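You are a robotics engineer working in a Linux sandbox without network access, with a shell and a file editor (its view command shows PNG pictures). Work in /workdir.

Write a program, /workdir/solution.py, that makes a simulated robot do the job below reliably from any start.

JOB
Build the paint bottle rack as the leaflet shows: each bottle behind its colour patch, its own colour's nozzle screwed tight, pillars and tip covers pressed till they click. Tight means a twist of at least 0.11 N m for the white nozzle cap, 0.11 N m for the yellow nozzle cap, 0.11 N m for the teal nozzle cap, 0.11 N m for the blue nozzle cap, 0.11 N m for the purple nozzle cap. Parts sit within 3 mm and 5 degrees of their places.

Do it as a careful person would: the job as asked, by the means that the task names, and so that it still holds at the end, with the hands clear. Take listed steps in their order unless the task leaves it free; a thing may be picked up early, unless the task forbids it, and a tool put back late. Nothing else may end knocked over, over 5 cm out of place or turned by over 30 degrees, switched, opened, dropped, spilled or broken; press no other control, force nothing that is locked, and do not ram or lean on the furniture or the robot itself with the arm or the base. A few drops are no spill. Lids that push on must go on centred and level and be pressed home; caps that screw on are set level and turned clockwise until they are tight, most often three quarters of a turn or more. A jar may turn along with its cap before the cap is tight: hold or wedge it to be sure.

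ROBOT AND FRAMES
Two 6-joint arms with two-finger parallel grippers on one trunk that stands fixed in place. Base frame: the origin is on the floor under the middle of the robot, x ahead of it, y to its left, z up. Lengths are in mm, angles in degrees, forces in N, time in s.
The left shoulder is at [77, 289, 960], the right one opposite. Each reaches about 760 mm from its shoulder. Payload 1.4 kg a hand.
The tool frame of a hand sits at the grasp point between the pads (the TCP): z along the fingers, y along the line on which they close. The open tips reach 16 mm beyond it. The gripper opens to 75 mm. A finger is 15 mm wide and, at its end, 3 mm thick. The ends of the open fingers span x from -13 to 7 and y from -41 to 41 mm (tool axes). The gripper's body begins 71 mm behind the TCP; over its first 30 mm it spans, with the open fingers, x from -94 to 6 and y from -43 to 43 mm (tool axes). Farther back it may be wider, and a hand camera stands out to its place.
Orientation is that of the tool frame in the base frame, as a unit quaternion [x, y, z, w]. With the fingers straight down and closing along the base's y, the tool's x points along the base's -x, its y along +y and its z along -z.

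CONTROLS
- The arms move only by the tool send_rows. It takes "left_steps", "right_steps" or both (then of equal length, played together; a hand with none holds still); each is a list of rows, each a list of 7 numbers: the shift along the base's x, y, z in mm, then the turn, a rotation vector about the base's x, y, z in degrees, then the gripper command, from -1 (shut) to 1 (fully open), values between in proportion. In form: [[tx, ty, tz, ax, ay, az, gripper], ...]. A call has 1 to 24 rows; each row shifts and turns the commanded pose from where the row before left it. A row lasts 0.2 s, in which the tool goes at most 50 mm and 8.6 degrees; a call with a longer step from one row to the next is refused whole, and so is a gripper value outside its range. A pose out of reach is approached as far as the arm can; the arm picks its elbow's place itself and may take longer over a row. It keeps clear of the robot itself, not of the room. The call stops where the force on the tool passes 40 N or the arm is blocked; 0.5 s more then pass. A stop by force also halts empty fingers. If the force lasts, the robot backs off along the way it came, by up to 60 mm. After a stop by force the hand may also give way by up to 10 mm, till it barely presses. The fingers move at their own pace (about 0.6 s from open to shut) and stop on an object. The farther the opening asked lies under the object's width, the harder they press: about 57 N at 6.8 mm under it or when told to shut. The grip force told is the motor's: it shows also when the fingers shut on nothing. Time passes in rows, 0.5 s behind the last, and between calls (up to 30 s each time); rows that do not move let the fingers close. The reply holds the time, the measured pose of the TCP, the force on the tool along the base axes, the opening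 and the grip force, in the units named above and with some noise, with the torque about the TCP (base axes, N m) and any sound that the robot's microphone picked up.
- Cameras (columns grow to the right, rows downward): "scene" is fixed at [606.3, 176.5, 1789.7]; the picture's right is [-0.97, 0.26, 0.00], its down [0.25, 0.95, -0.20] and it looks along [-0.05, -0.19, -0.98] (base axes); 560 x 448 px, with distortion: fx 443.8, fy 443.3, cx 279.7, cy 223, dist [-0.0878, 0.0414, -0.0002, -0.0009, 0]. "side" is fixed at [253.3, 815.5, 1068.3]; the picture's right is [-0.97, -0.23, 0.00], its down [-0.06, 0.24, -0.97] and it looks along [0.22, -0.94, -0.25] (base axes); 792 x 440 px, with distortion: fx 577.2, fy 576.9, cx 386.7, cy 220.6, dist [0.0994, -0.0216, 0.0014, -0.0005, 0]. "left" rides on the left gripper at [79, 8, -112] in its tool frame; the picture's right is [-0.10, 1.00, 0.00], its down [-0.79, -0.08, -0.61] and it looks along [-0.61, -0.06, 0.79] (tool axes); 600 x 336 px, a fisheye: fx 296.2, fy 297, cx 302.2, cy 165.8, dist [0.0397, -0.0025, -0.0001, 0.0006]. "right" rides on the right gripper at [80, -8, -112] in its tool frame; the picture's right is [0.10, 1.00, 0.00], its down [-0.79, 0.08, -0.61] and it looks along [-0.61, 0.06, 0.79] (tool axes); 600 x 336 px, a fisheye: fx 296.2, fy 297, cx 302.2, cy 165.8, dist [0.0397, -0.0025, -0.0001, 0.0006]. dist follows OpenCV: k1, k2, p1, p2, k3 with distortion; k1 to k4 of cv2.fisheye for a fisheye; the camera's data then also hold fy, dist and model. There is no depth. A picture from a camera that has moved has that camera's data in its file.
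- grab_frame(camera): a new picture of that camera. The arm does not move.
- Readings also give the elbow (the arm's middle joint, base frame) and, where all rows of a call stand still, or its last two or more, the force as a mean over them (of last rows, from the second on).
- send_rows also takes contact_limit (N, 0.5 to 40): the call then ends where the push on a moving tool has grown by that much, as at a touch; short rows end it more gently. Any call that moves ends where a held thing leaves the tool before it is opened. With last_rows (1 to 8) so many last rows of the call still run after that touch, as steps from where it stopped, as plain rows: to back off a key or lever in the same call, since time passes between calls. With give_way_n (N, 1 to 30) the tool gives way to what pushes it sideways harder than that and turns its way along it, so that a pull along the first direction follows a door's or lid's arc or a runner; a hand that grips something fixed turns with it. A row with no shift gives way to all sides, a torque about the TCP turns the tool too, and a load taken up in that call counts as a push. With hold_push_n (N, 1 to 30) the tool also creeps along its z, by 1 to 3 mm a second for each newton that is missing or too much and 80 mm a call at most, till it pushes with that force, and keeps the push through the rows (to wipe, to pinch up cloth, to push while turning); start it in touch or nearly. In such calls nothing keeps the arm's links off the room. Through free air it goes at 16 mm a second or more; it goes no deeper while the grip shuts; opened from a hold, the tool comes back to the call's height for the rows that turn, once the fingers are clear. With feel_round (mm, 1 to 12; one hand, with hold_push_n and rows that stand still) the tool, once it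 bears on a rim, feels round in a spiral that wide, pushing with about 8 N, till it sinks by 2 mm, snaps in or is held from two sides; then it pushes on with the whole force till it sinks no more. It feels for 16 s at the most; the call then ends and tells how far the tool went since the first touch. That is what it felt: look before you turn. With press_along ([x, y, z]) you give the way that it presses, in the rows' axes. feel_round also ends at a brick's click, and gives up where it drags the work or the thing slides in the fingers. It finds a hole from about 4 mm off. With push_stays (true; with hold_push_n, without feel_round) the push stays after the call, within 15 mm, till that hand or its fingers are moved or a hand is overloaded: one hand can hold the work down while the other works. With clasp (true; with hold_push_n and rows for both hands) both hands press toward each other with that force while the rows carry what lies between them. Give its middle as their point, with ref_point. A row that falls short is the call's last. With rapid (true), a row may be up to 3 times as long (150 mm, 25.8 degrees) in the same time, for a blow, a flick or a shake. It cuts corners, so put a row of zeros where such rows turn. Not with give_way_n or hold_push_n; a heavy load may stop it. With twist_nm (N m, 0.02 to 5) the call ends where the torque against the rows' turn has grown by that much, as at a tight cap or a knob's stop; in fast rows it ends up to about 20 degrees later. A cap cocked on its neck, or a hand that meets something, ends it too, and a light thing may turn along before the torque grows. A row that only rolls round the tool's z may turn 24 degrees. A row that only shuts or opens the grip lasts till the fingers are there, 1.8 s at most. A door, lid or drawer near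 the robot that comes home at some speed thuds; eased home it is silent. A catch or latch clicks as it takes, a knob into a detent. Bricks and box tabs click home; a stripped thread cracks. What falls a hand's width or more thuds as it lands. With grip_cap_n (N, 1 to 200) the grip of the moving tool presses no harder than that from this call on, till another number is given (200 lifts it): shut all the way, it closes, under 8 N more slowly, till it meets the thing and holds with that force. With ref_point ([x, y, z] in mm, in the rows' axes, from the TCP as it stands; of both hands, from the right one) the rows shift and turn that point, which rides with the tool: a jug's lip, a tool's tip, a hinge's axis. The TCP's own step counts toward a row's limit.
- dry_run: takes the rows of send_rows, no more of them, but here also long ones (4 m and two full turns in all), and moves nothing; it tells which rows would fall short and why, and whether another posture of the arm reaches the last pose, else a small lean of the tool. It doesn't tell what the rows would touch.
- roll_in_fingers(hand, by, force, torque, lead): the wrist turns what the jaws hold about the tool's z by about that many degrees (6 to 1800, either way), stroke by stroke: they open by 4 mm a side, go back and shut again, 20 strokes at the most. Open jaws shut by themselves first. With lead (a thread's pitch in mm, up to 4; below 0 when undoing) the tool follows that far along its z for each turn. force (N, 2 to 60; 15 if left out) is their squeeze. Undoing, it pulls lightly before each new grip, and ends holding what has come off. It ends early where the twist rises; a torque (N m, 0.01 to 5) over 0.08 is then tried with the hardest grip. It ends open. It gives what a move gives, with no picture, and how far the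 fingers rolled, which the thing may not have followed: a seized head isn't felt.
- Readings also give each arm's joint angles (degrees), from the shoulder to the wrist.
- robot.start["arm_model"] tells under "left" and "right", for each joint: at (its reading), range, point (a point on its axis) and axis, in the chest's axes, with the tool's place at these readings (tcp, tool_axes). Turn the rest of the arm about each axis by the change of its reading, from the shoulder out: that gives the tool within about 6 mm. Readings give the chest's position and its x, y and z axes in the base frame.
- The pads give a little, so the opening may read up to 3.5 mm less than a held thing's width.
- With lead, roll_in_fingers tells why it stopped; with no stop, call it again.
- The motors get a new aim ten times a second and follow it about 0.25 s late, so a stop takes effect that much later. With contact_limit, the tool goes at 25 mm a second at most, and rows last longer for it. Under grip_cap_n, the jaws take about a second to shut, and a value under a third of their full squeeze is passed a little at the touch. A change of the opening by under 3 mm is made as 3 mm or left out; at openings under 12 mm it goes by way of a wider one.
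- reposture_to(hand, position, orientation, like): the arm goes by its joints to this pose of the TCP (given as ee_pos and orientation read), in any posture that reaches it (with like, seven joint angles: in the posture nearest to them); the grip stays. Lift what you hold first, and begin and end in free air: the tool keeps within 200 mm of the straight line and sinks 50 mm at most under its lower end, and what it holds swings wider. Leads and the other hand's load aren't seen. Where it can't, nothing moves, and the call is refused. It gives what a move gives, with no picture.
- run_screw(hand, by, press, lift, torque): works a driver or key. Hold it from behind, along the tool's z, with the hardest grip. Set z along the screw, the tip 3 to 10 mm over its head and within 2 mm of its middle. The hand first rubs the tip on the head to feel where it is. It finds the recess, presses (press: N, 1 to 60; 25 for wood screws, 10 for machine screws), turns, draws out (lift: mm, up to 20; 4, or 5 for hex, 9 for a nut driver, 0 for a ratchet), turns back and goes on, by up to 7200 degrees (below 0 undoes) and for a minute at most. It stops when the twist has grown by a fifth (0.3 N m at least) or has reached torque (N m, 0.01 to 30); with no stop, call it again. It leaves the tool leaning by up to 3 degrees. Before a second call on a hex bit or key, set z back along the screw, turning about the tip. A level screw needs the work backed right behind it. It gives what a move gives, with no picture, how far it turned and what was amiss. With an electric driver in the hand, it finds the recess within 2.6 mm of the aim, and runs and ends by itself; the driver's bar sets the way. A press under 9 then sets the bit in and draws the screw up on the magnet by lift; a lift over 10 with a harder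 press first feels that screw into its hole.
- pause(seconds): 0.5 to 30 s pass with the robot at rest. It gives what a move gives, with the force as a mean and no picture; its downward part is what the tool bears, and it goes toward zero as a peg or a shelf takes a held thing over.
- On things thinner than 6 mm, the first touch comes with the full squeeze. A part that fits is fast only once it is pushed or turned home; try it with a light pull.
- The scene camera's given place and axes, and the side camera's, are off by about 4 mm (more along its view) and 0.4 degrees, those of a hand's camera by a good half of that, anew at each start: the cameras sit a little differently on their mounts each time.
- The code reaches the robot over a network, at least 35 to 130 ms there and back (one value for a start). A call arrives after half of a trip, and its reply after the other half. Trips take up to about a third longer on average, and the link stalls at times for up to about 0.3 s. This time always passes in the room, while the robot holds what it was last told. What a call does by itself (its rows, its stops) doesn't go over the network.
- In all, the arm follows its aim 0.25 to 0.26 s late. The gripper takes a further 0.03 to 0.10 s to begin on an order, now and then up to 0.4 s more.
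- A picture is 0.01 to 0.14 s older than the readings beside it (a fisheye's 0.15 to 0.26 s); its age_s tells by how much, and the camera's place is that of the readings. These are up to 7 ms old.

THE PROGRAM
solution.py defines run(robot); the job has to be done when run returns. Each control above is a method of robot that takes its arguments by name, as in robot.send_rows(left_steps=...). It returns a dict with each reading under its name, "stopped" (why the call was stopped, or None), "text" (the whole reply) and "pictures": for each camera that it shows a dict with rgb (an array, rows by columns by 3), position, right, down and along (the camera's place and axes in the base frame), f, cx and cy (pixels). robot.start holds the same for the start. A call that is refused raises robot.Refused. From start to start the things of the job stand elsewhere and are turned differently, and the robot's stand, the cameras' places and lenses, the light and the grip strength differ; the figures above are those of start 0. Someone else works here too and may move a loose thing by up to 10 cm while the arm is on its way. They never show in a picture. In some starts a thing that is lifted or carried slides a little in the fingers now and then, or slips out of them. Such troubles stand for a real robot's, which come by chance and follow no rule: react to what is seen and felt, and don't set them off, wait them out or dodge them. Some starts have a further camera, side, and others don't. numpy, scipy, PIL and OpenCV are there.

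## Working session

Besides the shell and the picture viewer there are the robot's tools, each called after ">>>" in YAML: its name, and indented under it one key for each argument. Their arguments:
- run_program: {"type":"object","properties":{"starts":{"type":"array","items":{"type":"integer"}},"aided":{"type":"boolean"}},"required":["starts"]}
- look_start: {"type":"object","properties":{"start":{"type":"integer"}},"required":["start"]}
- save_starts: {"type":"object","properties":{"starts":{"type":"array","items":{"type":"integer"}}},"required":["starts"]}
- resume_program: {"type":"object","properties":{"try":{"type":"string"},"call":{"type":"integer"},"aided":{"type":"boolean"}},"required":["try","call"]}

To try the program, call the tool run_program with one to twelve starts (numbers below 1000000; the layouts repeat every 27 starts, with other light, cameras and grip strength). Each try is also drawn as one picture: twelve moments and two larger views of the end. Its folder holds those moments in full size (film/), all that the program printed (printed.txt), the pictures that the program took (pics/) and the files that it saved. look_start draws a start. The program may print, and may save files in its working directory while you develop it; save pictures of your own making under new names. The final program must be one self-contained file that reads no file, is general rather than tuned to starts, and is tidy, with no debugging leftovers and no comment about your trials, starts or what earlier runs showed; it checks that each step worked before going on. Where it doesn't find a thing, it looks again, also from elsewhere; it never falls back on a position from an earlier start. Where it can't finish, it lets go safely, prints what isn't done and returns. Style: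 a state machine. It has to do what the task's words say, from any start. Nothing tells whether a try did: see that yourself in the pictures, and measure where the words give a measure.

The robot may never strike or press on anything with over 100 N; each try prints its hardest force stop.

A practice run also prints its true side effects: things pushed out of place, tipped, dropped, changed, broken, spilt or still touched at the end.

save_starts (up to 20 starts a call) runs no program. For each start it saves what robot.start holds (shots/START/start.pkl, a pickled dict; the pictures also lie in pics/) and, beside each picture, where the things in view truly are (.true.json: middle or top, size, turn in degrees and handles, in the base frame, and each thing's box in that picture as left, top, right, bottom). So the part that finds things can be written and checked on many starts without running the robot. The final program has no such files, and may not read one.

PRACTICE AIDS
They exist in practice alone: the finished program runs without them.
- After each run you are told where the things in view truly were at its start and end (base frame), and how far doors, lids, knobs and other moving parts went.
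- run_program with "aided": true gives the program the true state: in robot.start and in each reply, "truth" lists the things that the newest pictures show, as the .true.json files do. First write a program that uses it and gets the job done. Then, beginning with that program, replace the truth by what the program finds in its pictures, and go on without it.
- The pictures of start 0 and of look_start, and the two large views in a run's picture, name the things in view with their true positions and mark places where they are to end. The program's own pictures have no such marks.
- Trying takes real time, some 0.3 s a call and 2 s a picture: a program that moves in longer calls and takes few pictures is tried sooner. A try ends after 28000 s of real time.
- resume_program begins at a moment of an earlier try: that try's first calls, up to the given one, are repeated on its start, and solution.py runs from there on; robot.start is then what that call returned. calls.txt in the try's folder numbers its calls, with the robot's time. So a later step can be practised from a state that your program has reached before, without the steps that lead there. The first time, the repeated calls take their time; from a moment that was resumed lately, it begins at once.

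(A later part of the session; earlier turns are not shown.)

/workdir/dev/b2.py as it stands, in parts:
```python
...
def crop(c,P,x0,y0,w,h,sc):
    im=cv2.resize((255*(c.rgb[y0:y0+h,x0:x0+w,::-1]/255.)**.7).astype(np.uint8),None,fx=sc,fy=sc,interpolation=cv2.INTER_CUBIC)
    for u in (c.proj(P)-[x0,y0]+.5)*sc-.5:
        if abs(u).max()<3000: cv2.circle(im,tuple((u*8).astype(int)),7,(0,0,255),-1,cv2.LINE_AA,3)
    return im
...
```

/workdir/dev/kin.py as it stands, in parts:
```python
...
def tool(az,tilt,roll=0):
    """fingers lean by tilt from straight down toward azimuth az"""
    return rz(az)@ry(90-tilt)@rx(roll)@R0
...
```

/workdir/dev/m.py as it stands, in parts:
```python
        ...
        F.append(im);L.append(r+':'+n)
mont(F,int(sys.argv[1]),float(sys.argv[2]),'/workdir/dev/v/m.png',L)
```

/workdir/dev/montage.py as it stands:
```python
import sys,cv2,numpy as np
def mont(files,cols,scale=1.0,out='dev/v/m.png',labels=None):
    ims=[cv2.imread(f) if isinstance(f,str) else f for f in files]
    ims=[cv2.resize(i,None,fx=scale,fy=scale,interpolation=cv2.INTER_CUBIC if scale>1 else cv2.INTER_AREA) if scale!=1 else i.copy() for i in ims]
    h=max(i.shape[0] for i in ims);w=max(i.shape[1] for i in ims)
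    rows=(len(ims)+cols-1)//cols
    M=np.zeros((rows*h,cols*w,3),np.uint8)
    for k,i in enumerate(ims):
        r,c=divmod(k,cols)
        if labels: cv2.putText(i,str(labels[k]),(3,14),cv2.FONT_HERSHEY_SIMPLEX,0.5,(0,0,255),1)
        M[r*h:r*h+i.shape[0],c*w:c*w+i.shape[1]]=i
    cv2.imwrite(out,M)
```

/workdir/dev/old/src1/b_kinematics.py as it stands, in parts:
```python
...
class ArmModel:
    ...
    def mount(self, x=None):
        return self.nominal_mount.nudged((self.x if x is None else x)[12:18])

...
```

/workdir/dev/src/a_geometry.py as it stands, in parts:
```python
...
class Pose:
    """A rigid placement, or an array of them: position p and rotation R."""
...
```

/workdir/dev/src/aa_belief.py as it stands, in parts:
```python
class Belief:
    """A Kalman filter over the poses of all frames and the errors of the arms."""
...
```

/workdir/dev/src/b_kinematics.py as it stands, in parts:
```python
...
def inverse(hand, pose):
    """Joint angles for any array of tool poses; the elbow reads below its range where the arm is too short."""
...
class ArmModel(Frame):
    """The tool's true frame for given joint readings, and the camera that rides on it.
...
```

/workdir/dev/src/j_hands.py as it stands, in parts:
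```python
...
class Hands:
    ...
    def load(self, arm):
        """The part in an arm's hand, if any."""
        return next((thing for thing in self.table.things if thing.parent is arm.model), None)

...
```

```bash
cd /workdir; wc -l runs/028_start0/log.txt; grep -v "^ *[0-9]*    \(observe\|search\|line_up\|lower\|push\)" runs/028_start0/log.txt | cut -c1-200 | head -150
```

```text
912 runs/028_start0/log.txt
    0 SURVEY pillar cpu 0
   59    plan_leg pillar left -29/37 0/37 hold92 last=True cost 8 to [603. 185. 742.] 1.0s
   59 TAKE pillar cpu 50
   98    set_opening 0 -> 16.8 56.9N
  100 FIT pillar cpu 50
  119    take ['heard: snap']
  121    set_opening 27 -> 26.7 0.1N
  123    check_seat [0.  0.  0.1 0.1 0.1]
  123    plan_leg pillar right 26/44 105/-37 hold51 last=False cost 33 to [ 485. -180.  720.] 3.3s
  123    plan_leg pillar left -7/44 -150/-37 hold51 last=False cost 33 to [470. -30. 720.] 4.0s
  123    plan_leg pillar right 45/44 14/44 hold96 last=True cost 8 to [ 602. -137.  742.] 0.6s
  123 TAKE pillar cpu 59
  148    set_opening 0 -> 16.8 56.9N
  150 FIT pillar cpu 60
  242 TROUBLE at enter:81 < fit:99 < fit:80
fit: the pillar does not go in
  242 RECOVER pillar cpu 63
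  257    set_opening 26 -> 26.4 0.0N
  259    plan_leg pillar right 95/52 15/52 hold100 last=True cost 10 to [ 603. -138.  742.] 0.6s
  259 TAKE pillar cpu 64
  269    set_opening 0 -> 16.5 56.7N
  271 FIT pillar cpu 65
  295    take ['heard: snap']
  298    set_opening 27 -> 26.7 0.0N
  299    check_seat [-0.  -0.2  0.  -0.   0.1]
  299    plan_leg pillar left -6/44 90/-37 hold49 last=False cost 31 to [470.  45. 720.] 4.4s
  299    plan_leg pillar right 26/0 90/0 hold25 last=False cost 29 to [ 425. -243.  729.] 4.6s
  299    plan_leg pillar right 26/44 105/-37 hold51 last=False cost 33 to [ 485. -180.  720.] 3.8s
  299    plan_leg pillar left -6/44 90/-37 hold49 last=False cost 30 to [470.  45. 720.] 4.6s
  299 TAKE pillar cpu 83
  327    set_opening 0 -> 16.8 56.9N
  329 SET_DOWN pillar cpu 84
  338    set_opening 27 -> 26.7 0.1N
  340    plan_leg pillar right -89/-30 44/59 hold107 last=True cost 17 to [566. 185. 743.] 0.2s
  340 TAKE pillar cpu 85
  355    set_opening 0 -> 16.8 57.3N
  357 FIT pillar cpu 85
  395 TROUBLE at aim:47 < enter:72 < fit:99 < fit:80
fit: the pillar does not show in the fingers
  395 RECOVER pillar cpu 87
  409    set_opening 27 -> 26.7 0.1N
  411    plan_leg pillar left -10/29 -15/29 hold88 last=True cost 9 to [567. 185. 742.] 0.6s
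  411 TAKE pillar cpu 88
  426    set_opening 0 -> 16.8 57.4N
  428 FIT pillar cpu 89
  448    take ['heard: snap']
  450    set_opening 26 -> 26.4 0.1N
  452    check_seat [-0.1  0.  -0.   0.3  0.1]
  452    plan_leg pillar left -7/45 90/-37 hold49 last=False cost 30 to [470.  45. 720.] 4.3s
  452 TAKE pillar cpu 94
  465    set_opening 0 -> 16.5 56.9N
  467 SET_DOWN pillar cpu 95
  478    set_opening 26 -> 26.4 0.0N
  480    plan_leg pillar right 44/37 14/37 hold92 last=True cost 8 to [ 566. -137.  742.] 1.0s
  480 TAKE pillar cpu 97
  495    set_opening 0 -> 16.5 56.9N
  497 FIT pillar cpu 97
  587 TROUBLE at enter:81 < fit:99 < fit:80
fit: the pillar does not go in
  587 RECOVER pillar cpu 100
  598    set_opening 26 -> 26.4 0.2N
  600    plan_leg pillar right 34/44 14/44 hold96 last=True cost 8 to [ 566. -137.  743.] 0.7s
  600 TAKE pillar cpu 102
  610    set_opening 0 -> 16.8 57.6N
  612 FIT pillar cpu 102
  637    take ['heard: snap']
  639    set_opening 27 -> 26.7 0.1N
  641    check_seat [ 0.   0.1 -0.2  0.1  0.1]
  641    plan_leg deck left 2/29 0/29 hold9 last=True cost 11 to [585.  23. 784.] 0.1s
  641 TAKE deck cpu 103
  655    set_opening 0 -> 16.5 56.8N
  657 FIT deck cpu 104
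  692    set_opening 26 -> 26.4 0.0N
  694    check_seat [-0.2  0.2 -0.4  0.1 -0. ]
  694    plan_leg white bottle left 6/44 0/44 hold96 last=True cost 9 to [585. 143. 743.] 0.2s
  694 TAKE white bottle cpu 105
  704    set_opening 0 -> 38.6 27.0N
  705 FIT white bottle cpu 106
  787    set_opening 49 -> 48.8 0.1N
  790    check_seat [-0.1 -0.1 -0.3 -0.  -0.5]
  790    plan_leg yellow bottle left 6/45 0/44 hold96 last=True cost 9 to [585.  82. 743.] 0.1s
  790 TAKE yellow bottle cpu 108
  798    set_opening 0 -> 38.6 27.5N
  800 FIT yellow bottle cpu 109
  827    set_opening 49 -> 48.8 0.0N
  830    check_seat [ 0.   0.5 -0.1 -0.5 -0.6]
  830    plan_leg teal bottle left 19/37 0/37 hold92 last=True cost 9 to [585.  23. 743.] 0.2s
  830 TAKE teal bottle cpu 110
  839    set_opening 0 -> 38.9 27.5N
  841 FIT teal bottle cpu 111
  876    set_opening 49 -> 48.8 0.1N
  879    check_seat [-0.7  0.4  0.  -0.7 -0.8]
  879    plan_leg blue bottle left 0/45 0/44 hold96 last=True cost 10 to [584. -37. 742.] 0.1s
  879 TAKE blue bottle cpu 112
  888    set_opening 0 -> 38.6 26.8N
  890 FIT blue bottle cpu 113
  954    set_opening 49 -> 48.8 0.1N
  956    check_seat [-0.3  0.4 -0.9 -1.1  0.2]
  956    plan_leg purple bottle left 4/60 0/59 hold104 last=True cost 13 to [585. -98. 742.] 0.2s
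  956 TAKE purple bottle cpu 116
  967    set_opening 0 -> 38.6 27.4N
  968 FIT purple bottle cpu 116
  988    set_opening 49 -> 48.8 0.0N
  990    check_seat [-0.3  0.7 -1.  -1.2 -0.2]
  990    plan_leg white cap right -102/-29 44/60 hold52 last=True cost 10 to [583. 142. 842.] 0.3s
  990 TAKE white cap cpu 117
 1005    set_opening 0 -> 29.7 56.8N
 1007 FIT white cap cpu 118
 1063    set_opening 39 -> 39.6 0.0N
 1065    check_seat [ 0.5 -0.2  1.2 -0.1  0.4]
 1065 SCREW white cap cpu 119
 1065    stroke_plan left 52 30.0..-70.0
 1084    set_opening 0 -> 30.4 21.0N
 1089    set_opening 42 -> 42.2 0.0N
 1098    set_opening 0 -> 30.0 19.5N
 1104    set_opening 42 -> 42.2 0.1N
 1113    set_opening 0 -> 30.0 19.7N
 1121    set_opening 42 -> 41.9 0.1N
 1130    set_opening 0 -> 29.4 19.9N
 1135    set_opening 42 -> 42.6 0.1N
 1145    set_opening 0 -> 29.7 21.9N
 1150    set_opening 42 -> 41.6 0.1N
 1156    set_opening 0 -> 30.0 20.6N
 1161    take ['stopped in row 13 (left hand): the torque grew by the amount asked; the commanded pose is now the measured one']
 1162    set_opening 42 -> 42.6 0.0N
 1171    set_opening 0 -> 30.4 21.7N
 1174    take ['stopped in row 4 (left hand): the torque grew by the amount asked; the commanded pose is now the measured one']
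 1175    set_opening 42 -> 41.6 0.0N
 1180    set_opening 0 -> 30.4 20.7N
 1182    take ['stopped in row 5 (left hand): the torque grew by the amount asked; the commanded pose is now the measured one']
 1184    set_opening 42 -> 41.6 0.1N
 1190    set_opening 0 -> 30.4 20.4N
 1192    take ['stopped in row 3 (left hand): the torque grew by the amount asked; the commanded pose is now the measured one']
 1194    set_opening 42 -> 42.2 0.0N
 1195    check_seat [-0.1  0.1  0.4  0.2  0.4]
 1195    plan_leg yellow cap None 0.0s
 1195    plan_leg teal cap right -9/45 0/45 hold141 last=False cost 30 to [470. 129. 735.] 4.8s
 1195    plan_leg blue cap right 47/-14 29/75 hold56 last=True cost 12 to [580. -36. 842.] 0.3s
 1195 TAKE blue cap cpu 127
 1220    set_opening 0 -> 29.0 56.6N
 1222 FIT blue cap cpu 128
 1248    set_opening 39 -> 38.9 0.1N
 1249    check_seat [-0.3  0.4  0.1 -1.5 -0.8]
 1249 SCREW blue cap cpu 129
 1249    stroke_plan right 52 75.0..-25.0
 1258    set_opening 0 -> 30.4 19.9N
 1265    set_opening 42 -> 42.2 0.1N
 1272    set_opening 0 -> 30.0 21.9N
 1279    set_opening 42 -> 42.2 0.0N
 1287    set_opening 0 -> 29.7 21.4N
```

View /workdir/runs/028_start0/film.png

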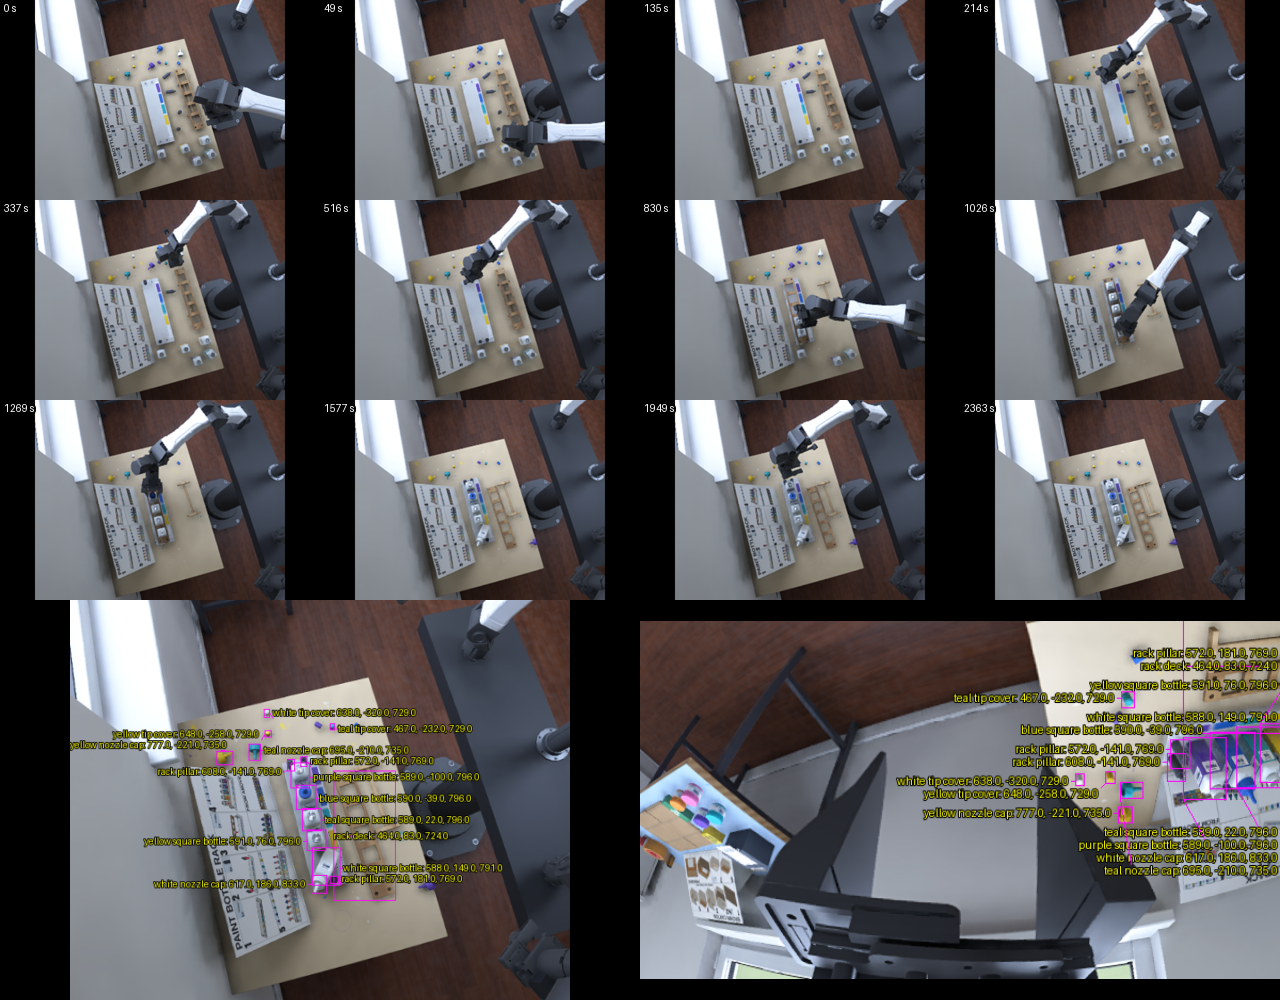

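```bash
cd /workdir; awk '$1>=1330 && $1<=1600 || /^[a-z_]+:/' runs/028_start0/log.txt | cut -c1-230 | head -120
```

```text
fit: the pillar does not go in
fit: the pillar does not show in the fingers
fit: the pillar does not go in
 1332    take ['stopped in row 14 (right hand): the torque grew by the amount asked; the commanded pose is now the measured one']
 1334    set_opening 42 -> 41.6 0.1N
 1337    observe #159 seen 7 bas:91/94 [-0.7  0.4 -0.1] ybot:L15/19 bcap:41/65 [ 1.3 -0.3  0.3] 0.2s
 1346    line_up True [ 0.2 -0.8 -0.1 -0.3  1.6 -0.3]
 1347    set_opening 0 -> 30.4 20.6N
 1349    take ['stopped in row 4 (right hand): the torque grew by the amount asked; the commanded pose is now the measured one']
 1351    set_opening 42 -> 41.6 0.0N
 1353    observe #160 seen 7 bas:91/93 [-0.2  0.1 -0.1] bcap:49/71 [-0.2  0.1  0. ] 0.2s
 1358    line_up True [ 0.3 -0.3 -1.2 -0.2  0.9 -0.3]
 1359    set_opening 0 -> 30.4 20.9N
 1361    take ['stopped in row 4 (right hand): the torque grew by the amount asked; the commanded pose is now the measured one']
 1363    set_opening 42 -> 41.6 0.0N
 1365    observe #161 seen 7 bas:95/96 [-0.6  0.3 -0.1] bcap:45/71 [-0.2 -0.2  0.3] 0.1s
 1369    line_up True [ 0.4 -0.5 -1.6 -0.2  0.7 -0.2]
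 1370    set_opening 0 -> 30.4 20.6N
 1372    take ['stopped in row 4 (right hand): the torque grew by the amount asked; the commanded pose is now the measured one']
 1374    set_opening 42 -> 41.6 0.0N
 1376    observe #162 seen 7 bas:97/98 [-0.4  0.3  0.1] bbot:18/18 [-0.5 -0.   0. ] bcap:42/65 [ 0.3 -0.1  0.2] 0.2s
 1380    line_up True [ 0.6 -0.7  0.3 -0.   1.  -0.3]
 1381    set_opening 0 -> 30.4 19.4N
 1383    take ['stopped in row 5 (right hand): the torque grew by the amount asked; the commanded pose is now the measured one']
 1385    set_opening 42 -> 41.6 0.2N
 1387    observe #163 seen 6 bas:100/100 [0.1 0.2 0.2] bcap:47/70 [0.5 0.1 0.1] 0.2s
 1390    line_up True [ 0.  -0.4 -1.2  0.1  0.7  0. ]
 1391    set_opening 0 -> 30.4 20.8N
 1392    take ['stopped in row 3 (right hand): the torque grew by the amount asked; the commanded pose is now the measured one']
 1394    set_opening 42 -> 42.2 0.0N
 1396    observe #164 seen 8 bas:66/69 [-0.9  1.   0.3] bbot:16/23 [-0.2 -0.5 -0.3] tbot:L36/49 bcap:64/85 [ 0.2 -1.9  0.2] 0.2s
 1396    check_seat [-0.6 -0.3  0.2  0.1  0.8]
 1396    plan_leg yellow cap None 0.0s
 1396    plan_leg teal cap right -9/45 0/45 hold141 last=False cost 30 to [470. 129. 735.] 4.6s
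 1396    plan_leg purple cap right 35/45 59/45 hold72 last=False cost 19 to [444. 207. 735.] 1.7s
 1396 TAKE purple cap cpu 139
 1406    observe #165 seen 17 bas:145/154 [-1.1  0.8 -0.3] pbot:19/19 [ 0.1 -0.2 -0. ] pcap:56/92 [1.  1.6 0.3] 0.3s
 1408    line_up True [ -5.3   0.2 -14.1  -0.1   1.9  -0.4]
 1410    lower [ 1.1  0.5  0.2 -0.1  0.2 -0.3]
 1411    set_opening 0 -> 30.0 56.9N
 1413    observe #166 seen 15 bas:144/151 [-0.2  0.6  0.7] pbot:28/28 [ 0.2 -0.4  0. ] pcap:? L28/62 0.3s
 1413 SET_DOWN purple cap cpu 140
 1418    observe #167 seen 6 bas:21/25 [-0.9  0.7 -0.8] pcap:L33/56 [-2.9 -5.4 -0.2] 0.1s
 1422    lower [-0.3  2.5 -2.7  0.4 -0.4 -0.1]
 1424    lower [-0.5  2.8 -2.5  0.4 -0.4 -0. ]
 1425    lower [-0.4  2.9 -1.9  0.4 -0.4 -0.1]
 1428    set_opening 40 -> 39.9 0.0N
 1429    observe #168 seen 5 bas:26/27 [ 0.6 -0.7  0.8] pcap:? L22/91 s6 0.1s
 1429    plan_leg purple cap left 60/-29 -29/59 hold52 last=True cost 9 to [583. -98. 841.] 0.3s
 1429 TAKE purple cap cpu 141
 1440    observe #169 seen 6 bas:61/62 [ 1.1  1.3 -0.4] pcap:? L32/86 0.2s
 1440 TROUBLE at confirm:126 < take:134 < take:69
take: the purple cap is not as it was
 1440 RECOVER purple cap cpu 142
 1440 FIND purple cap cpu 142
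 1440    search purple cap False 0.39 0.38  0.4s
 1443    observe #170 seen 8 bas:150/155 [-0.1 -0.8  0.4] pbot:31/31 [-0.2 -0.3  0.2] 0.2s
 1446    observe #171 seen 3 bas:26/26 [ 0.4 -0.8  0.9] 0.1s
 1446    search purple cap False 0.38 0.35  2.6s
 1451    observe #172 seen 10 bas:156/157 [1.1 1.1 0. ] pbot:70/94 [ 0.4  0.3 -0.2] 0.2s
 1451    search purple cap False 0.37 0.35  3.3s
 1458    observe #173 seen 0  0.0s
 1458    search purple cap False 0.36 0.32  3.5s
 1465    observe #174 seen 7 bas:69/69 [0.6 0.3 0.1] pil:L29/35 0.2s
 1465    search purple cap False 0.36 0.35  4.0s
 1472    observe #175 seen 3  0.1s
 1472    search purple cap False 0.33 0.33  4.0s
 1479    search base True 0.69 0.00 (array([622., -13., 743.]), np.float64(1.0)) 0.2s
 1479    search purple cover True 0.74 0.74 (array([ 537., -294.,  727.]), np.float64(-0.0)) 0.7s
 1479    search blue cover True 0.72 0.72 (array([ 417., -251.,  727.]), np.float64(-0.0)) 0.4s
 1479    search teal cover True 0.70 0.68 (array([ 497., -278.,  727.]), np.float64(-0.0)) 0.2s
 1479    observe #176 seen 0 bas:NO L12/132 bas:29/31 [-0.1  0.2  0.1] pcov:NO L0/41 bcov:NO L0/43 tcov:NO L0/42 1.7s
 1479    search purple cap False 0.24 0.24  3.6s
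 1487    observe #177 seen 0 bas:? L11/74 0.3s
 1487    search purple cap False 0.24 0.24  3.7s
 1495    search base False 0.05 0.00  0.1s
 1495    observe #178 seen 1 bas:NO L14/142 pbot:? L9/20 0.5s
 1495    search purple cap False 0.24 0.24  3.5s
 1501    search base False 0.49 0.00  0.2s
 1501    observe #179 seen 0 bas:NO L30/156 pbot:? L19/64 0.7s
 1501    search purple cap False 0.24 0.24  3.8s
 1510    observe #180 seen 2 bas:? L7/161 pbot:? L19/104 0.5s
 1510    search purple cap False 0.24 0.24  4.1s
 1523    search base False 0.40 0.00  0.5s
 1523    search purple cover True 0.69 0.66 (array([ 497., -243.,  727.]), np.float64(0.0)) 0.9s
 1523    search blue cover False 0.46 0.46  0.8s
 1523    search teal cover True 0.85 0.64 (array([ 462., -229.,  730.]), np.float64(1.0)) 0.2s
 1523    observe #181 seen 1 bas:NO L15/151 pbot:? L16/34 pcov:NO L0/41 bcov:NO L0/25 tcov:NO L0/43 2.8s
 1523    search purple cap False 0.24 0.24  4.2s
 1533    search blue cover True 0.66 0.65 (array([ 391., -212.,  727.]), np.float64(-0.0)) 1.4s
 1533    observe #182 seen 6 pbot:? L28/57 bcov:NO L0/41 1.6s
 1533    search purple cap False 0.24 0.23  3.9s
 1542    search base False 0.40 0.00  0.7s
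 1542    observe #183 seen 4 bas:NO L5/159 pbot:? L22/113 1.2s
 1542    search purple cap False 0.24 0.24  3.8s
 1549    observe #184 seen 4 bas:? L13/30 s7 0.1s
 1549    search purple cap False 0.25 0.23  4.1s
 1556    search base False 0.44 0.00  0.8s
 1556    observe #185 seen 3 bas:NO L17/104 1.0s
 1556    search purple cap False 0.24 0.23  3.8s
 1564    search base False 0.51 0.00  1.0s
 1564    observe #186 seen 6 bas:NO L16/152 pbot:? L15/36 1.4s
 1564    search purple cap False 0.24 0.24  4.2s
 1564 TROUBLE at find:110 < find:64
find: the purple cap is nowhere to be seen
 1564 RECOVER purple cap cpu 217
 1564 FIND purple cap cpu 217
 1564    search purple cap False 0.24 0.24  4.2s
 1581    observe #187 seen 0 bas:? L37/157 pbot:? L14/43 0.3s
 1584    observe #188 seen 1  0.0s
 1584    search purple cap False 0.14 0.13  4.3s
 1590    observe #189 seen 5 bas:? L9/42 pbot:? L15/44 0.2s
 1590    search purple cap False 0.13 0.11  4.4s
 1597    observe #190 seen 3  0.0s
 1597    search purple cap False 0.10 0.09  4.8s
find: the purple cap is nowhere to be seen
find: the purple cap is nowhere to be seen
find: the purple cap is nowhere to be seen
find: the purple cap is nowhere to be seen
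find: the purple cap is nowhere to be seen
```

```bash
cd /workdir; awk '$1>=123 && $1<=300' runs/028_start0/log.txt | cut -c1-200 | head -120
```

```text
  123    observe #22 seen 4 bas:134/143 [-0.8  0.  -0.2] pil:68/70 [0. 0. 0.] 0.1s
  123    check_seat [0.  0.  0.1 0.1 0.1]
  123    plan_leg pillar right 26/44 105/-37 hold51 last=False cost 33 to [ 485. -180.  720.] 3.3s
  123    plan_leg pillar left -7/44 -150/-37 hold51 last=False cost 33 to [470. -30. 720.] 4.0s
  123    plan_leg pillar right 45/44 14/44 hold96 last=True cost 8 to [ 602. -137.  742.] 0.6s
  123 TAKE pillar cpu 59
  140    observe #23 seen 8 bas:126/127 [-0.4 -0.6 -0.6] pil:73/84 [0.1 0.2 0. ] 0.2s
  145    line_up True [ -2.8  -2.8 -13.5  -1.    0.5  -0.3]
  147    lower [-2.  -0.7 -8.1 -0.6  0.2 -0.2]
  148    set_opening 0 -> 16.8 56.9N
  150    observe #24 seen 8 bas:121/122 [ 0.7 -1.6  0.1] pil:56/61 [-0.3 -0.5 -0.3] 0.1s
  150 FIT pillar cpu 60
  153    observe #25 seen 8 bas:274/279 [-1.8  1.3 -0.8] pil:60/60 [-0.1 -0.1  0. ] 0.1s
  162    line_up True [-2.6 -1.  -9.3 -0.7  0.5 -2.8]
  163    observe #26 seen 8 bas:270/288 s11 [ 2.1 -1.2  1.2] pil:58/60 [-0.1 -0.   0. ] 0.1s
  165    line_up True [-3.1 -1.6 -9.3 -0.4  0.8 -2.7]
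  167    lower [ 0.3 -0.9  0.4 -0.2 -0.2 -2.8]
  168    push 2.5 [ 0.8 -0.1 -3.  -0.3 -0.5 -0.7] F[ 0.2 -0.1  3.7]
  171    observe #27 seen 8 bas:281/288 [-0.6  0.6 -0.4] pil:49/60 [-0.1  0.   0. ] 0.1s
  173    line_up True [-2.8 -0.7 -7.6 -1.3  0.3 -0.7]
  174    observe #28 seen 7 bas:234/283 s7 [ 0.7 -1.  -0.7] pil:51/60 [-0.  0.  0.] 0.1s
  178    line_up True [-2.8 -1.2 -7.7 -0.7  0.6 -1.9]
  179    lower [ 0.1 -0.8 -0.2 -0.5 -0.1 -1.8]
  181    push 2.5 [ 1.2 -0.6 -4.2 -0.1 -0.2 -0.7] F[ 1.4 -0.3  3.7]
  183    observe #29 seen 9 bas:282/288 [-0.4  1.2  0.6] pil:L49/70 pil:56/60 [-0.1  0.   0. ] 0.2s
  188    line_up True [-3.1 -0.9 -9.3 -1.2  1.2 -0.9]
  189    observe #30 seen 7 bas:236/273 s13 [-0.1 -1.5 -1.9] pil:59/60 [-0.  0.  0.] 0.1s
  196    line_up True [-2.6 -1.2 -7.6 -0.9  1.2 -1.2]
  197    observe #31 seen 7 bas:274/283 [0.4 0.1 0.9] pil:58/60 [-0.  0.  0.] 0.1s
  197    line_up True [-2.1 -1.1 -7.2 -0.7  1.1 -1.1]
  199    lower [ 0.5 -0.6  0.3 -0.5  0.4 -1.1]
  200    push 2.5 [ 1.4 -1.  -6.9 -0.4  0.2 -0.6] F[-7.9 -2.6  5.5]
  203    observe #32 seen 9 bas:275/284 [-0.7  1.4  0.2] pil:53/60 [-0.1  0.   0. ] 0.1s
  208    line_up True [-1.6 -0.5 -4.7 -0.6 -0.8 -0.1]
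  208    observe #33 seen 8 bas:273/286 s7 [ 0.4 -1.1 -0.5] pil:55/60 [-0.1 -0.   0. ] 0.1s
  210    line_up True [-1.6 -0.5 -4.9 -0.4 -0.7 -0.3]
  211    lower [ 0.2 -0.7  0.2 -0.3 -1.2 -0.3]
  213    push 2.5 [-1.4 -0.8 -5.2 -0.4  0.1 -0.2] F[2.5 1.  3.2]
  215    observe #34 seen 9 bas:285/290 [0.3 0.3 0. ] pil:56/60 [-0.  0.  0.] 0.1s
  219    line_up True [-3.1 -0.9 -9.8 -1.2  1.1 -0.5]
  220    observe #35 seen 7 bas:252/267 [-0.2 -0.9 -0.7] pil:59/60 [-0.  0.  0.] 0.1s
  222    line_up True [-3.1 -1.2 -9.1 -0.9  1.1 -0.6]
  224    lower [-0.1  0.  -0.  -0.7  0.3 -0.6]
  225    push 2.5 [ 0.8 -1.1 -6.9 -0.5  0.1 -0.6] F[-4.3 -1.2  5. ]
  227    observe #36 seen 9 bas:276/281 [-0.3  1.4  0.8] pil:54/60 [-0. -0.  0.] 0.1s
  232    line_up True [-2.6 -0.5 -8.  -0.5  0.1 -0.7]
  233    observe #37 seen 7 bas:289/293 [ 0.3 -1.3 -0.8] pil:57/60 [0. 0. 0.] 0.1s
  236    line_up True [-2.7 -0.8 -9.  -0.4  0.2 -0.5]
  238    lower [ 0.5 -0.4  0.1 -0.2 -0.6 -0.7]
  240    push 2.5 [ 1.1 -1.4 -7.5 -0.1 -0.6 -0.7] F[0.  0.  6.3]
  242 TROUBLE at enter:81 < fit:99 < fit:80
  242 RECOVER pillar cpu 63
  248    observe #38 seen 7 bas:160/168 [ 0.4 -1.6 -0.2] pil:50/60 [-0.1 -0.   0. ] 0.1s
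  251    lower [ 3.8 -0.8 -1.1  0.5 -0.4 -0.4]
  253    lower [ 4.1 -1.1 -1.   0.5 -0.4 -0.5]
  255    lower [ 4.3 -1.3 -0.7  0.5 -0.4 -0.5]
  257    set_opening 26 -> 26.4 0.0N
  259    observe #39 seen 7 bas:174/181 [0.1 0.1 0.3] pil:75/84 [ 1.7 -0.5  0. ] 0.1s
  259    plan_leg pillar right 95/52 15/52 hold100 last=True cost 10 to [ 603. -138.  742.] 0.6s
  259 TAKE pillar cpu 64
  263    observe #40 seen 9 bas:46/51 [-0.7  0.4 -0.5] pil:L69/71 pil:49/75 [-0.8  0.   0. ] 0.2s
  267    line_up True [ -2.   -2.6 -11.3  -0.    0.4   0.3]
  268    lower [-0.  -1.1 -3.1  0.5 -0.1  0.3]
  269    set_opening 0 -> 16.5 56.7N
  271    observe #41 seen 8 bas:43/51 [-0.7  1.4  0.2] pil:43/56 [-0.  -0.3 -0.2] 0.1s
  271 FIT pillar cpu 65
  276    observe #42 seen 7 bas:265/274 [-0.8  0.8 -0.8] pil:L55/70 pil:51/57 [-0.  0.  0.] 0.1s
  285    line_up True [-3.  -1.  -9.2 -0.3  0.6 -0.1]
  285    observe #43 seen 7 bas:280/291 [0.2 0.3 0.8] pil:53/57 [0. 0. 0.] 0.1s
  285    line_up True [-3.  -0.8 -8.4 -0.3  0.6 -0.1]
  287    lower [ 0.4  0.4  1.9 -0.1 -0.4 -0.2]
  289    push 2.5 [ 1.5 -0.1 -0.7  0.1 -0.6 -0.2] F[-1.2 -0.3  3.4]
  290    push 6 [ 2.3  0.   1.6  0.1 -0.8 -0.2] F[ 0.5 -0.   6.2]
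  292    push 10 [ 4.   0.5  3.7  0.2 -1.2 -0.1] F[-1.9 -0.6 11.6]
  294    push 13 [ 5.   0.5  5.1  0.3 -1.4 -0.2] F[-1.4 -0.7 14.2]
  295    take ['heard: snap']
  295    push 16 [ 7.3  1.5  8.8  0.4 -1.6 -0.1] F[ 0.5  0.1 16.7]
  298    set_opening 27 -> 26.7 0.0N
  299    observe #44 seen 7 bas:243/247 [ 0.2 -0.5  0.2] pil:62/72 [-0.  -0.3  0. ] 0.2s
  299    check_seat [-0.  -0.2  0.  -0.   0.1]
  299    plan_leg pillar left -6/44 90/-37 hold49 last=False cost 31 to [470.  45. 720.] 4.4s
  299    plan_leg pillar right 26/0 90/0 hold25 last=False cost 29 to [ 425. -243.  729.] 4.6s
  299    plan_leg pillar right 26/44 105/-37 hold51 last=False cost 33 to [ 485. -180.  720.] 3.8s
  299    plan_leg pillar left -6/44 90/-37 hold49 last=False cost 30 to [470.  45. 720.] 4.6s
  299 TAKE pillar cpu 83
```

```bash
cd /workdir; cat > dev/vm.py <<'E'
# montage of logged views: vm.py run out cols scale n1 n2 ... (optional crop=x0,y0,x1,y1 in doubled pixels)
import sys,glob,cv2,numpy as np
a=sys.argv[1:];crop=[x for x in a if x.startswith('crop=')];a=[x for x in a if not x.startswith('crop=')]
d=glob.glob('/workdir/runs/%s*'%a[0])[0];cols=int(a[1]);sc=float(a[2]);ims=[]
for n in a[3:]:
    im=cv2.imread('%s/v%03d.jpg'%(d,int(n)))
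    if crop: x0,y0,x1,y1=map(int,crop[0][5:].split(','));im=im[y0:y1,x0:x1]
    elif ims or im.shape[1]!=1200: im=cv2.resize(im,(1200,672))
    im=cv2.resize(im,None,fx=sc,fy=sc,interpolation=cv2.INTER_AREA if sc<1 else cv2.INTER_CUBIC);cv2.putText(im,n,(4,16),0,.55,(0,255,255),2);ims.append(im)
while len(ims)%cols: ims.append(0*ims[0])
cv2.imwrite('/workdir/dev/v/m.png',np.vstack([np.hstack(ims[i:i+cols]) for i in range(0,len(ims),cols)]))
E
python dev/vm.py 028 3 0.36 167 168 169 170 171 172 173 174 175 176 177 178; awk '{ if ($0 ~ /14[67][0-9]\./) print }' runs/028_start0/calls.txt | cut -c1-200 | head -20
```

```text
1096 1464.7 s send_rows
1097 1464.7 s grab_frame
1098 1471.5 s send_rows
1099 1471.6 s grab_frame
1100 1478.8 s send_rows
1101 1478.8 s grab_frame
```

View /workdir/dev/v/m.png

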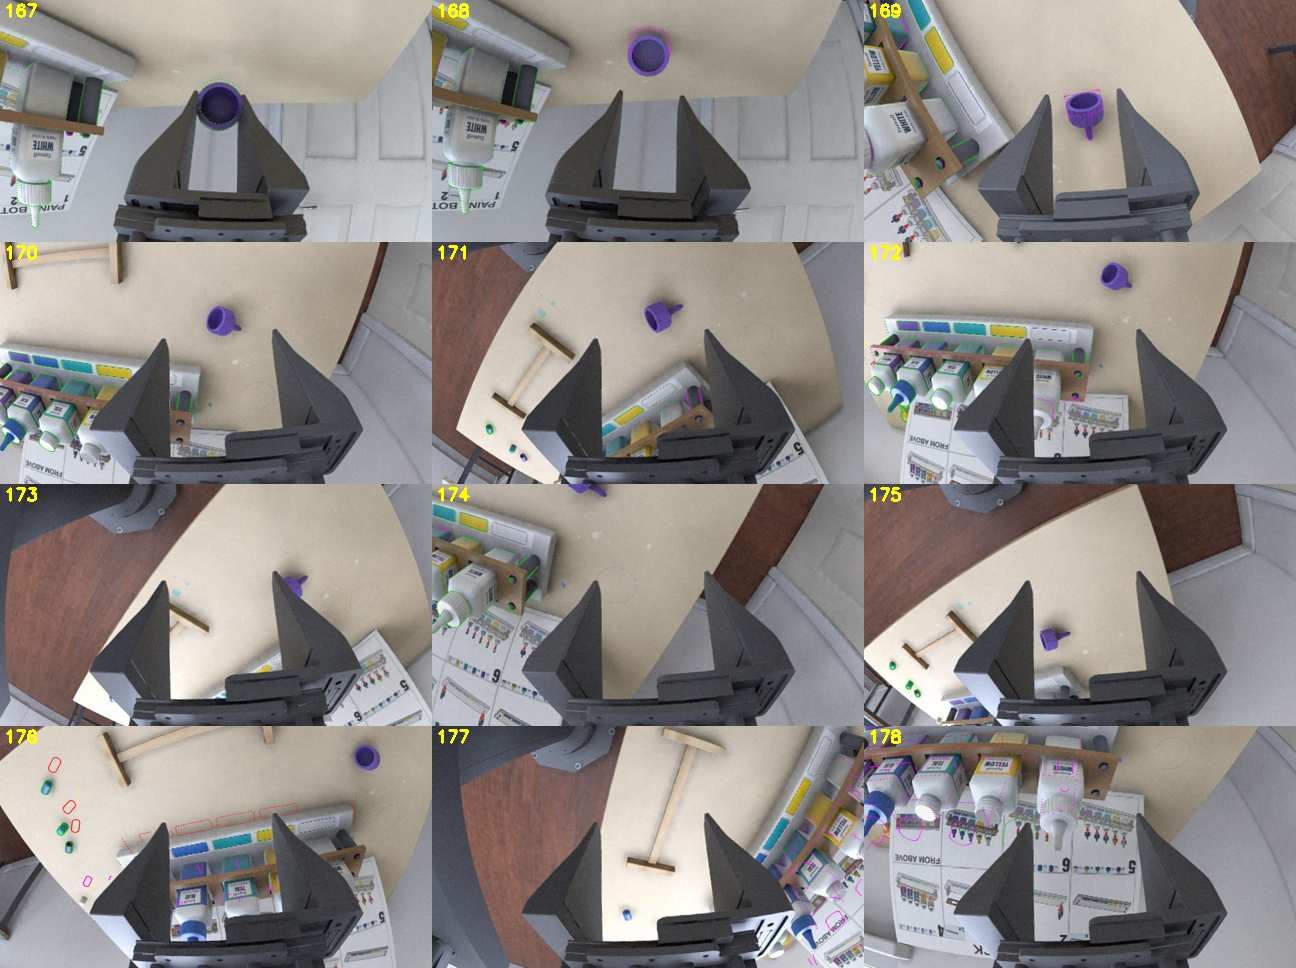

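```bash
cd /workdir; python dev/vm.py 028 3 0.36 179 180 181 182 183 184 185 186 187; ls runs/028_start0/pics | tail -5;  ls runs/028_start0/pics | wc -l; ls runs/028_start0/film; grep -c . runs/028_start0/calls.txt; sed -n 1098,1125p runs/028_start0/calls.txt | tr '\n' ';'
```

```text
976_left.png
985_left.json
985_left.png
989_right.json
989_right.png
584
00_0s.png
01_49s.png
02_135s.png
03_214s.png
04_337s.png
05_516s.png
06_830s.png
07_1026s.png
08_1269s.png
09_1577s.png
10_1949s.png
11_2363s.png
1341
1098 1471.5 s send_rows;1099 1471.6 s grab_frame;1100 1478.8 s send_rows;1101 1478.8 s grab_frame;1102 1487.1 s send_rows;1103 1487.1 s grab_frame;1104 1494.6 s send_rows;1105 1494.7 s grab_frame;1106 1501.0 s send_rows;1107 1501.0 s grab_frame;1108 1509.8 s send_rows;1109 1509.8 s grab_frame;1110 1519.1 s send_rows;1111 1523.0 s send_rows;1112 1523.0 s grab_frame;1113 1532.9 s send_rows;1114 1533.0 s grab_frame;1115 1541.6 s send_rows;1116 1541.7 s grab_frame;1117 1549.4 s send_rows;1118 1549.5 s grab_frame;1119 1556.3 s send_rows;1120 1556.4 s grab_frame;1121 1563.9 s send_rows;1122 1563.9 s grab_frame;1123 1577.1 s send_rows;1124 1580.8 s send_rows;1125 1580.8 s grab_frame;
```

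View /workdir/dev/v/m.png

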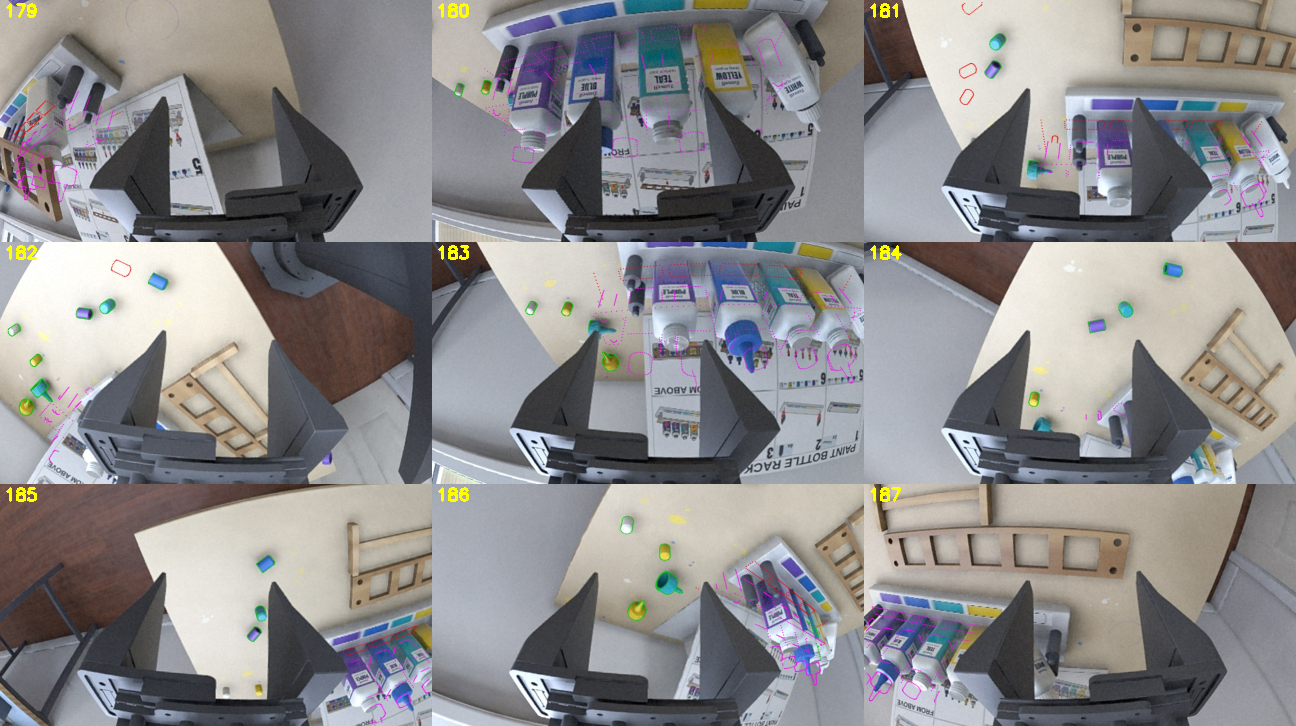

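```bash
cd /workdir; ls runs/028_start0/pics | grep -E "^(109[0-9]|110[0-9])_" | tr '\n' ' '; cat runs/028_start0/pics/1101_left.json; echo; cat runs/028_start0/pics/1099_left.json; cat dev/lib.py
```

```text
1093_right.json 1093_right.png 1103_right.json 1103_right.png 
import pickle,glob,time,sys,json,os,numpy as np
sys.path.insert(0,'/workdir/dev')
from montage import mont
for f in sorted(glob.glob('/workdir/dev/src/[%s]*_*.py'%os.environ.get('MODS','a-y')),key=lambda f:os.path.basename(f).split('_')[0]): exec(compile(open(f).read(),f,'exec'))
np.set_printoptions(precision=2,suppress=True,linewidth=200)
def alltruth(s):
    T=[]
    for f in glob.glob('/workdir/shots/%d/pics/*.true.json'%s):
        for t in json.load(open(f))['things']:
            if not any(u['name']==t['name'] and u['centre']==t['centre'] for u in T): T.append(t)
    return T
DATA={int(f.split('start')[1].split('/')[0]):f for f in sorted(glob.glob('/workdir/runs/02[5-7]_start*/views.pkl'))}
def picture(v,matches=(),box_=None,sc=2,gamma=.75,shapes=()):
    x0,y0,w,h=box_ or (0,0,v.rgb.shape[1],v.rgb.shape[0])
    im=cv2.resize((255*(v.rgb[y0:y0+h,x0:x0+w,::-1]/255.)**gamma).astype(np.uint8),None,fx=sc,fy=sc,interpolation=cv2.INTER_CUBIC)
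    def dots(uv,col,r=7):
        for u in (uv-[x0,y0]+.5)*sc-.5:
            if abs(u).max()<3000: cv2.circle(im,tuple((u*8).astype(int)),r,col,-1,cv2.LINE_AA,3)
    for m,ok in matches:
        e=m.edges[0]
        if hasattr(m,'found') and len(m.found)==len(e.at): dots((e.at+m.shift[:,None]*e.normal)[m.found],(0,255,0),9)
        dots(e.at,(0,0,255) if ok else (255,0,255))
    for shape,pose in shapes: dots(Edges(v,shape,pose,[],1).at,(255,128,0))
    return imcat: runs/028_start0/pics/1101_left.json: No such file or directory
cat: runs/028_start0/pics/1099_left.json: No such file or directory
```

```bash
cd /workdir; ls runs/028_start0/pics | grep png | sort -n | tr '\n' ' ' | cut -c1-100; ls runs/028_start0/pics | grep png | sort -n | sed -n 165,190p | tr '\n' ' '; cat runs/028_start0/pics/1093_right.json; sed -n 1,12p runs/028_start0/calls.txt
```

```text
000_left.png 000_right.png 000_scene.png 000_side.png 004_right.png 006_right.png 009_right.png 011_
1093_right.png 1103_right.png 1113_right.png 1122_right.png 1124_right.png 1131_right.png 1133_right.png 1141_right.png 1145_left.png 1147_left.png 1149_left.png 1151_left.png 1153_left.png 1155_left.png 1157_left.png 1159_left.png 1162_left.png 1164_left.png 1166_left.png 1168_left.png 1171_right.png 1173_right.png 1175_right.png 1177_right.png 1179_right.png 1181_right.png {"position": [553.6, -173.4, 863.9], "right": [-0.973, 0.2266, -0.0442], "down": [-0.0388, 0.0279, 0.9988], "along": [0.2276, 0.9736, -0.0184], "f": 296.2, "cx": 302.2, "cy": 165.8, "fy": 297.0, "dist": [0.0397, -0.0025, -0.0001, 0.0006], "model": "fisheye", "age_s": 0.169}1 3.2 s send_rows
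2 7.0 s send_rows
3 7.1 s grab_frame
4 9.4 s send_rows
5 9.5 s grab_frame
6 12.6 s send_rows
7 12.6 s grab_frame
8 15.5 s send_rows
9 15.5 s grab_frame
10 18.4 s send_rows
11 18.5 s grab_frame
12 21.0 s send_rows
```

```bash
cd /workdir; cat > /tmp/a.py <<'E'
from dev.lib import *
fs=sorted([f for f in glob.glob('runs/028_start0/pics/*.json') if not os.path.basename(f).startswith('000') and 'true' not in f],key=lambda f:int(os.path.basename(f).split('_')[0]))
for n in range(169,181):
    j=json.load(open(fs[n-1]));hand=fs[n-1].split('_')[-1][:-5]
    m=ArmModel(Belief(),hand);cam=Pose(j['position'],np.transpose([j['right'],j['down'],j['along']]));tool=cam@m.mount.inv()
    print(n,os.path.basename(fs[n-1]),j['age_s'],tool.p,inverse(hand,tool))
E
PYTHONPATH=. python /tmp/a.py
```

```text
Traceback (most recent call last):
  File "/tmp/a.py", line 1, in <module>
    from dev.lib import *
  File "/workdir/dev/lib.py", line 3, in <module>
    from montage import mont
  File "/workdir/dev/montage.py", line 1, in <module>
    import sys,cv2,numpy as np
ModuleNotFoundError: No module named 'cv2'
```

```bash
cd /workdir; echo $PYTHONPATH; sed -i 's/^from dev.lib import \*/import sys;sys.path.insert(0,"\/workdir\/dev");from lib import */' /tmp/a.py; python /tmp/a.py
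```

```text
169 1145_left.json 0.208 [455.26 209.97 781.06] [-1.75 56.39 76.88 58.55 65.56 56.12]
170 1147_left.json 0.206 [441.9  200.9  844.86] [11.4  41.82 78.67 60.47 89.14 25.84]
171 1149_left.json 0.211 [443.19 210.36 843.88] [ 16.38  39.99  81.8   57.05  92.51 -19.7 ]
172 1151_left.json 0.179 [487.76 171.78 882.97] [13.61 52.79 50.17 76.35 88.46 26.29]
173 1153_left.json 0.201 [354.65 187.2  845.45] [ 24.59  24.29 106.58  48.29  92.15 -18.32]
174 1155_left.json 0.185 [503.95 309.23 848.73] [-4.11 52.72 58.08 68.5  88.63 25.06]
175 1157_left.json 0.18 [355.3  317.15 846.08] [  0.7   20.45 112.01  46.76  92.33 -18.58]
176 1159_left.json 0.203 [461.75  -2.52 879.61] [34.92 61.79 33.19 75.73 90.99 28.44]
177 1162_left.json 0.2 [351.63  11.82 847.68] [ 47.25  43.61  74.56  60.68  91.48 -18.86]
178 1164_left.json 0.186 [565.48 147.34 892.66] [ 17.63  49.65  54.06  54.68 100.66  32.44]
179 1166_left.json 0.208 [614.56 336.08 839.6 ] [ -4.55  58.2   50.7   47.45  80.94 -24.66]
180 1168_left.json 0.204 [550.14  -1.51 852.72] [ 34.3   53.57  59.35  35.56 107.19  31.66]
```

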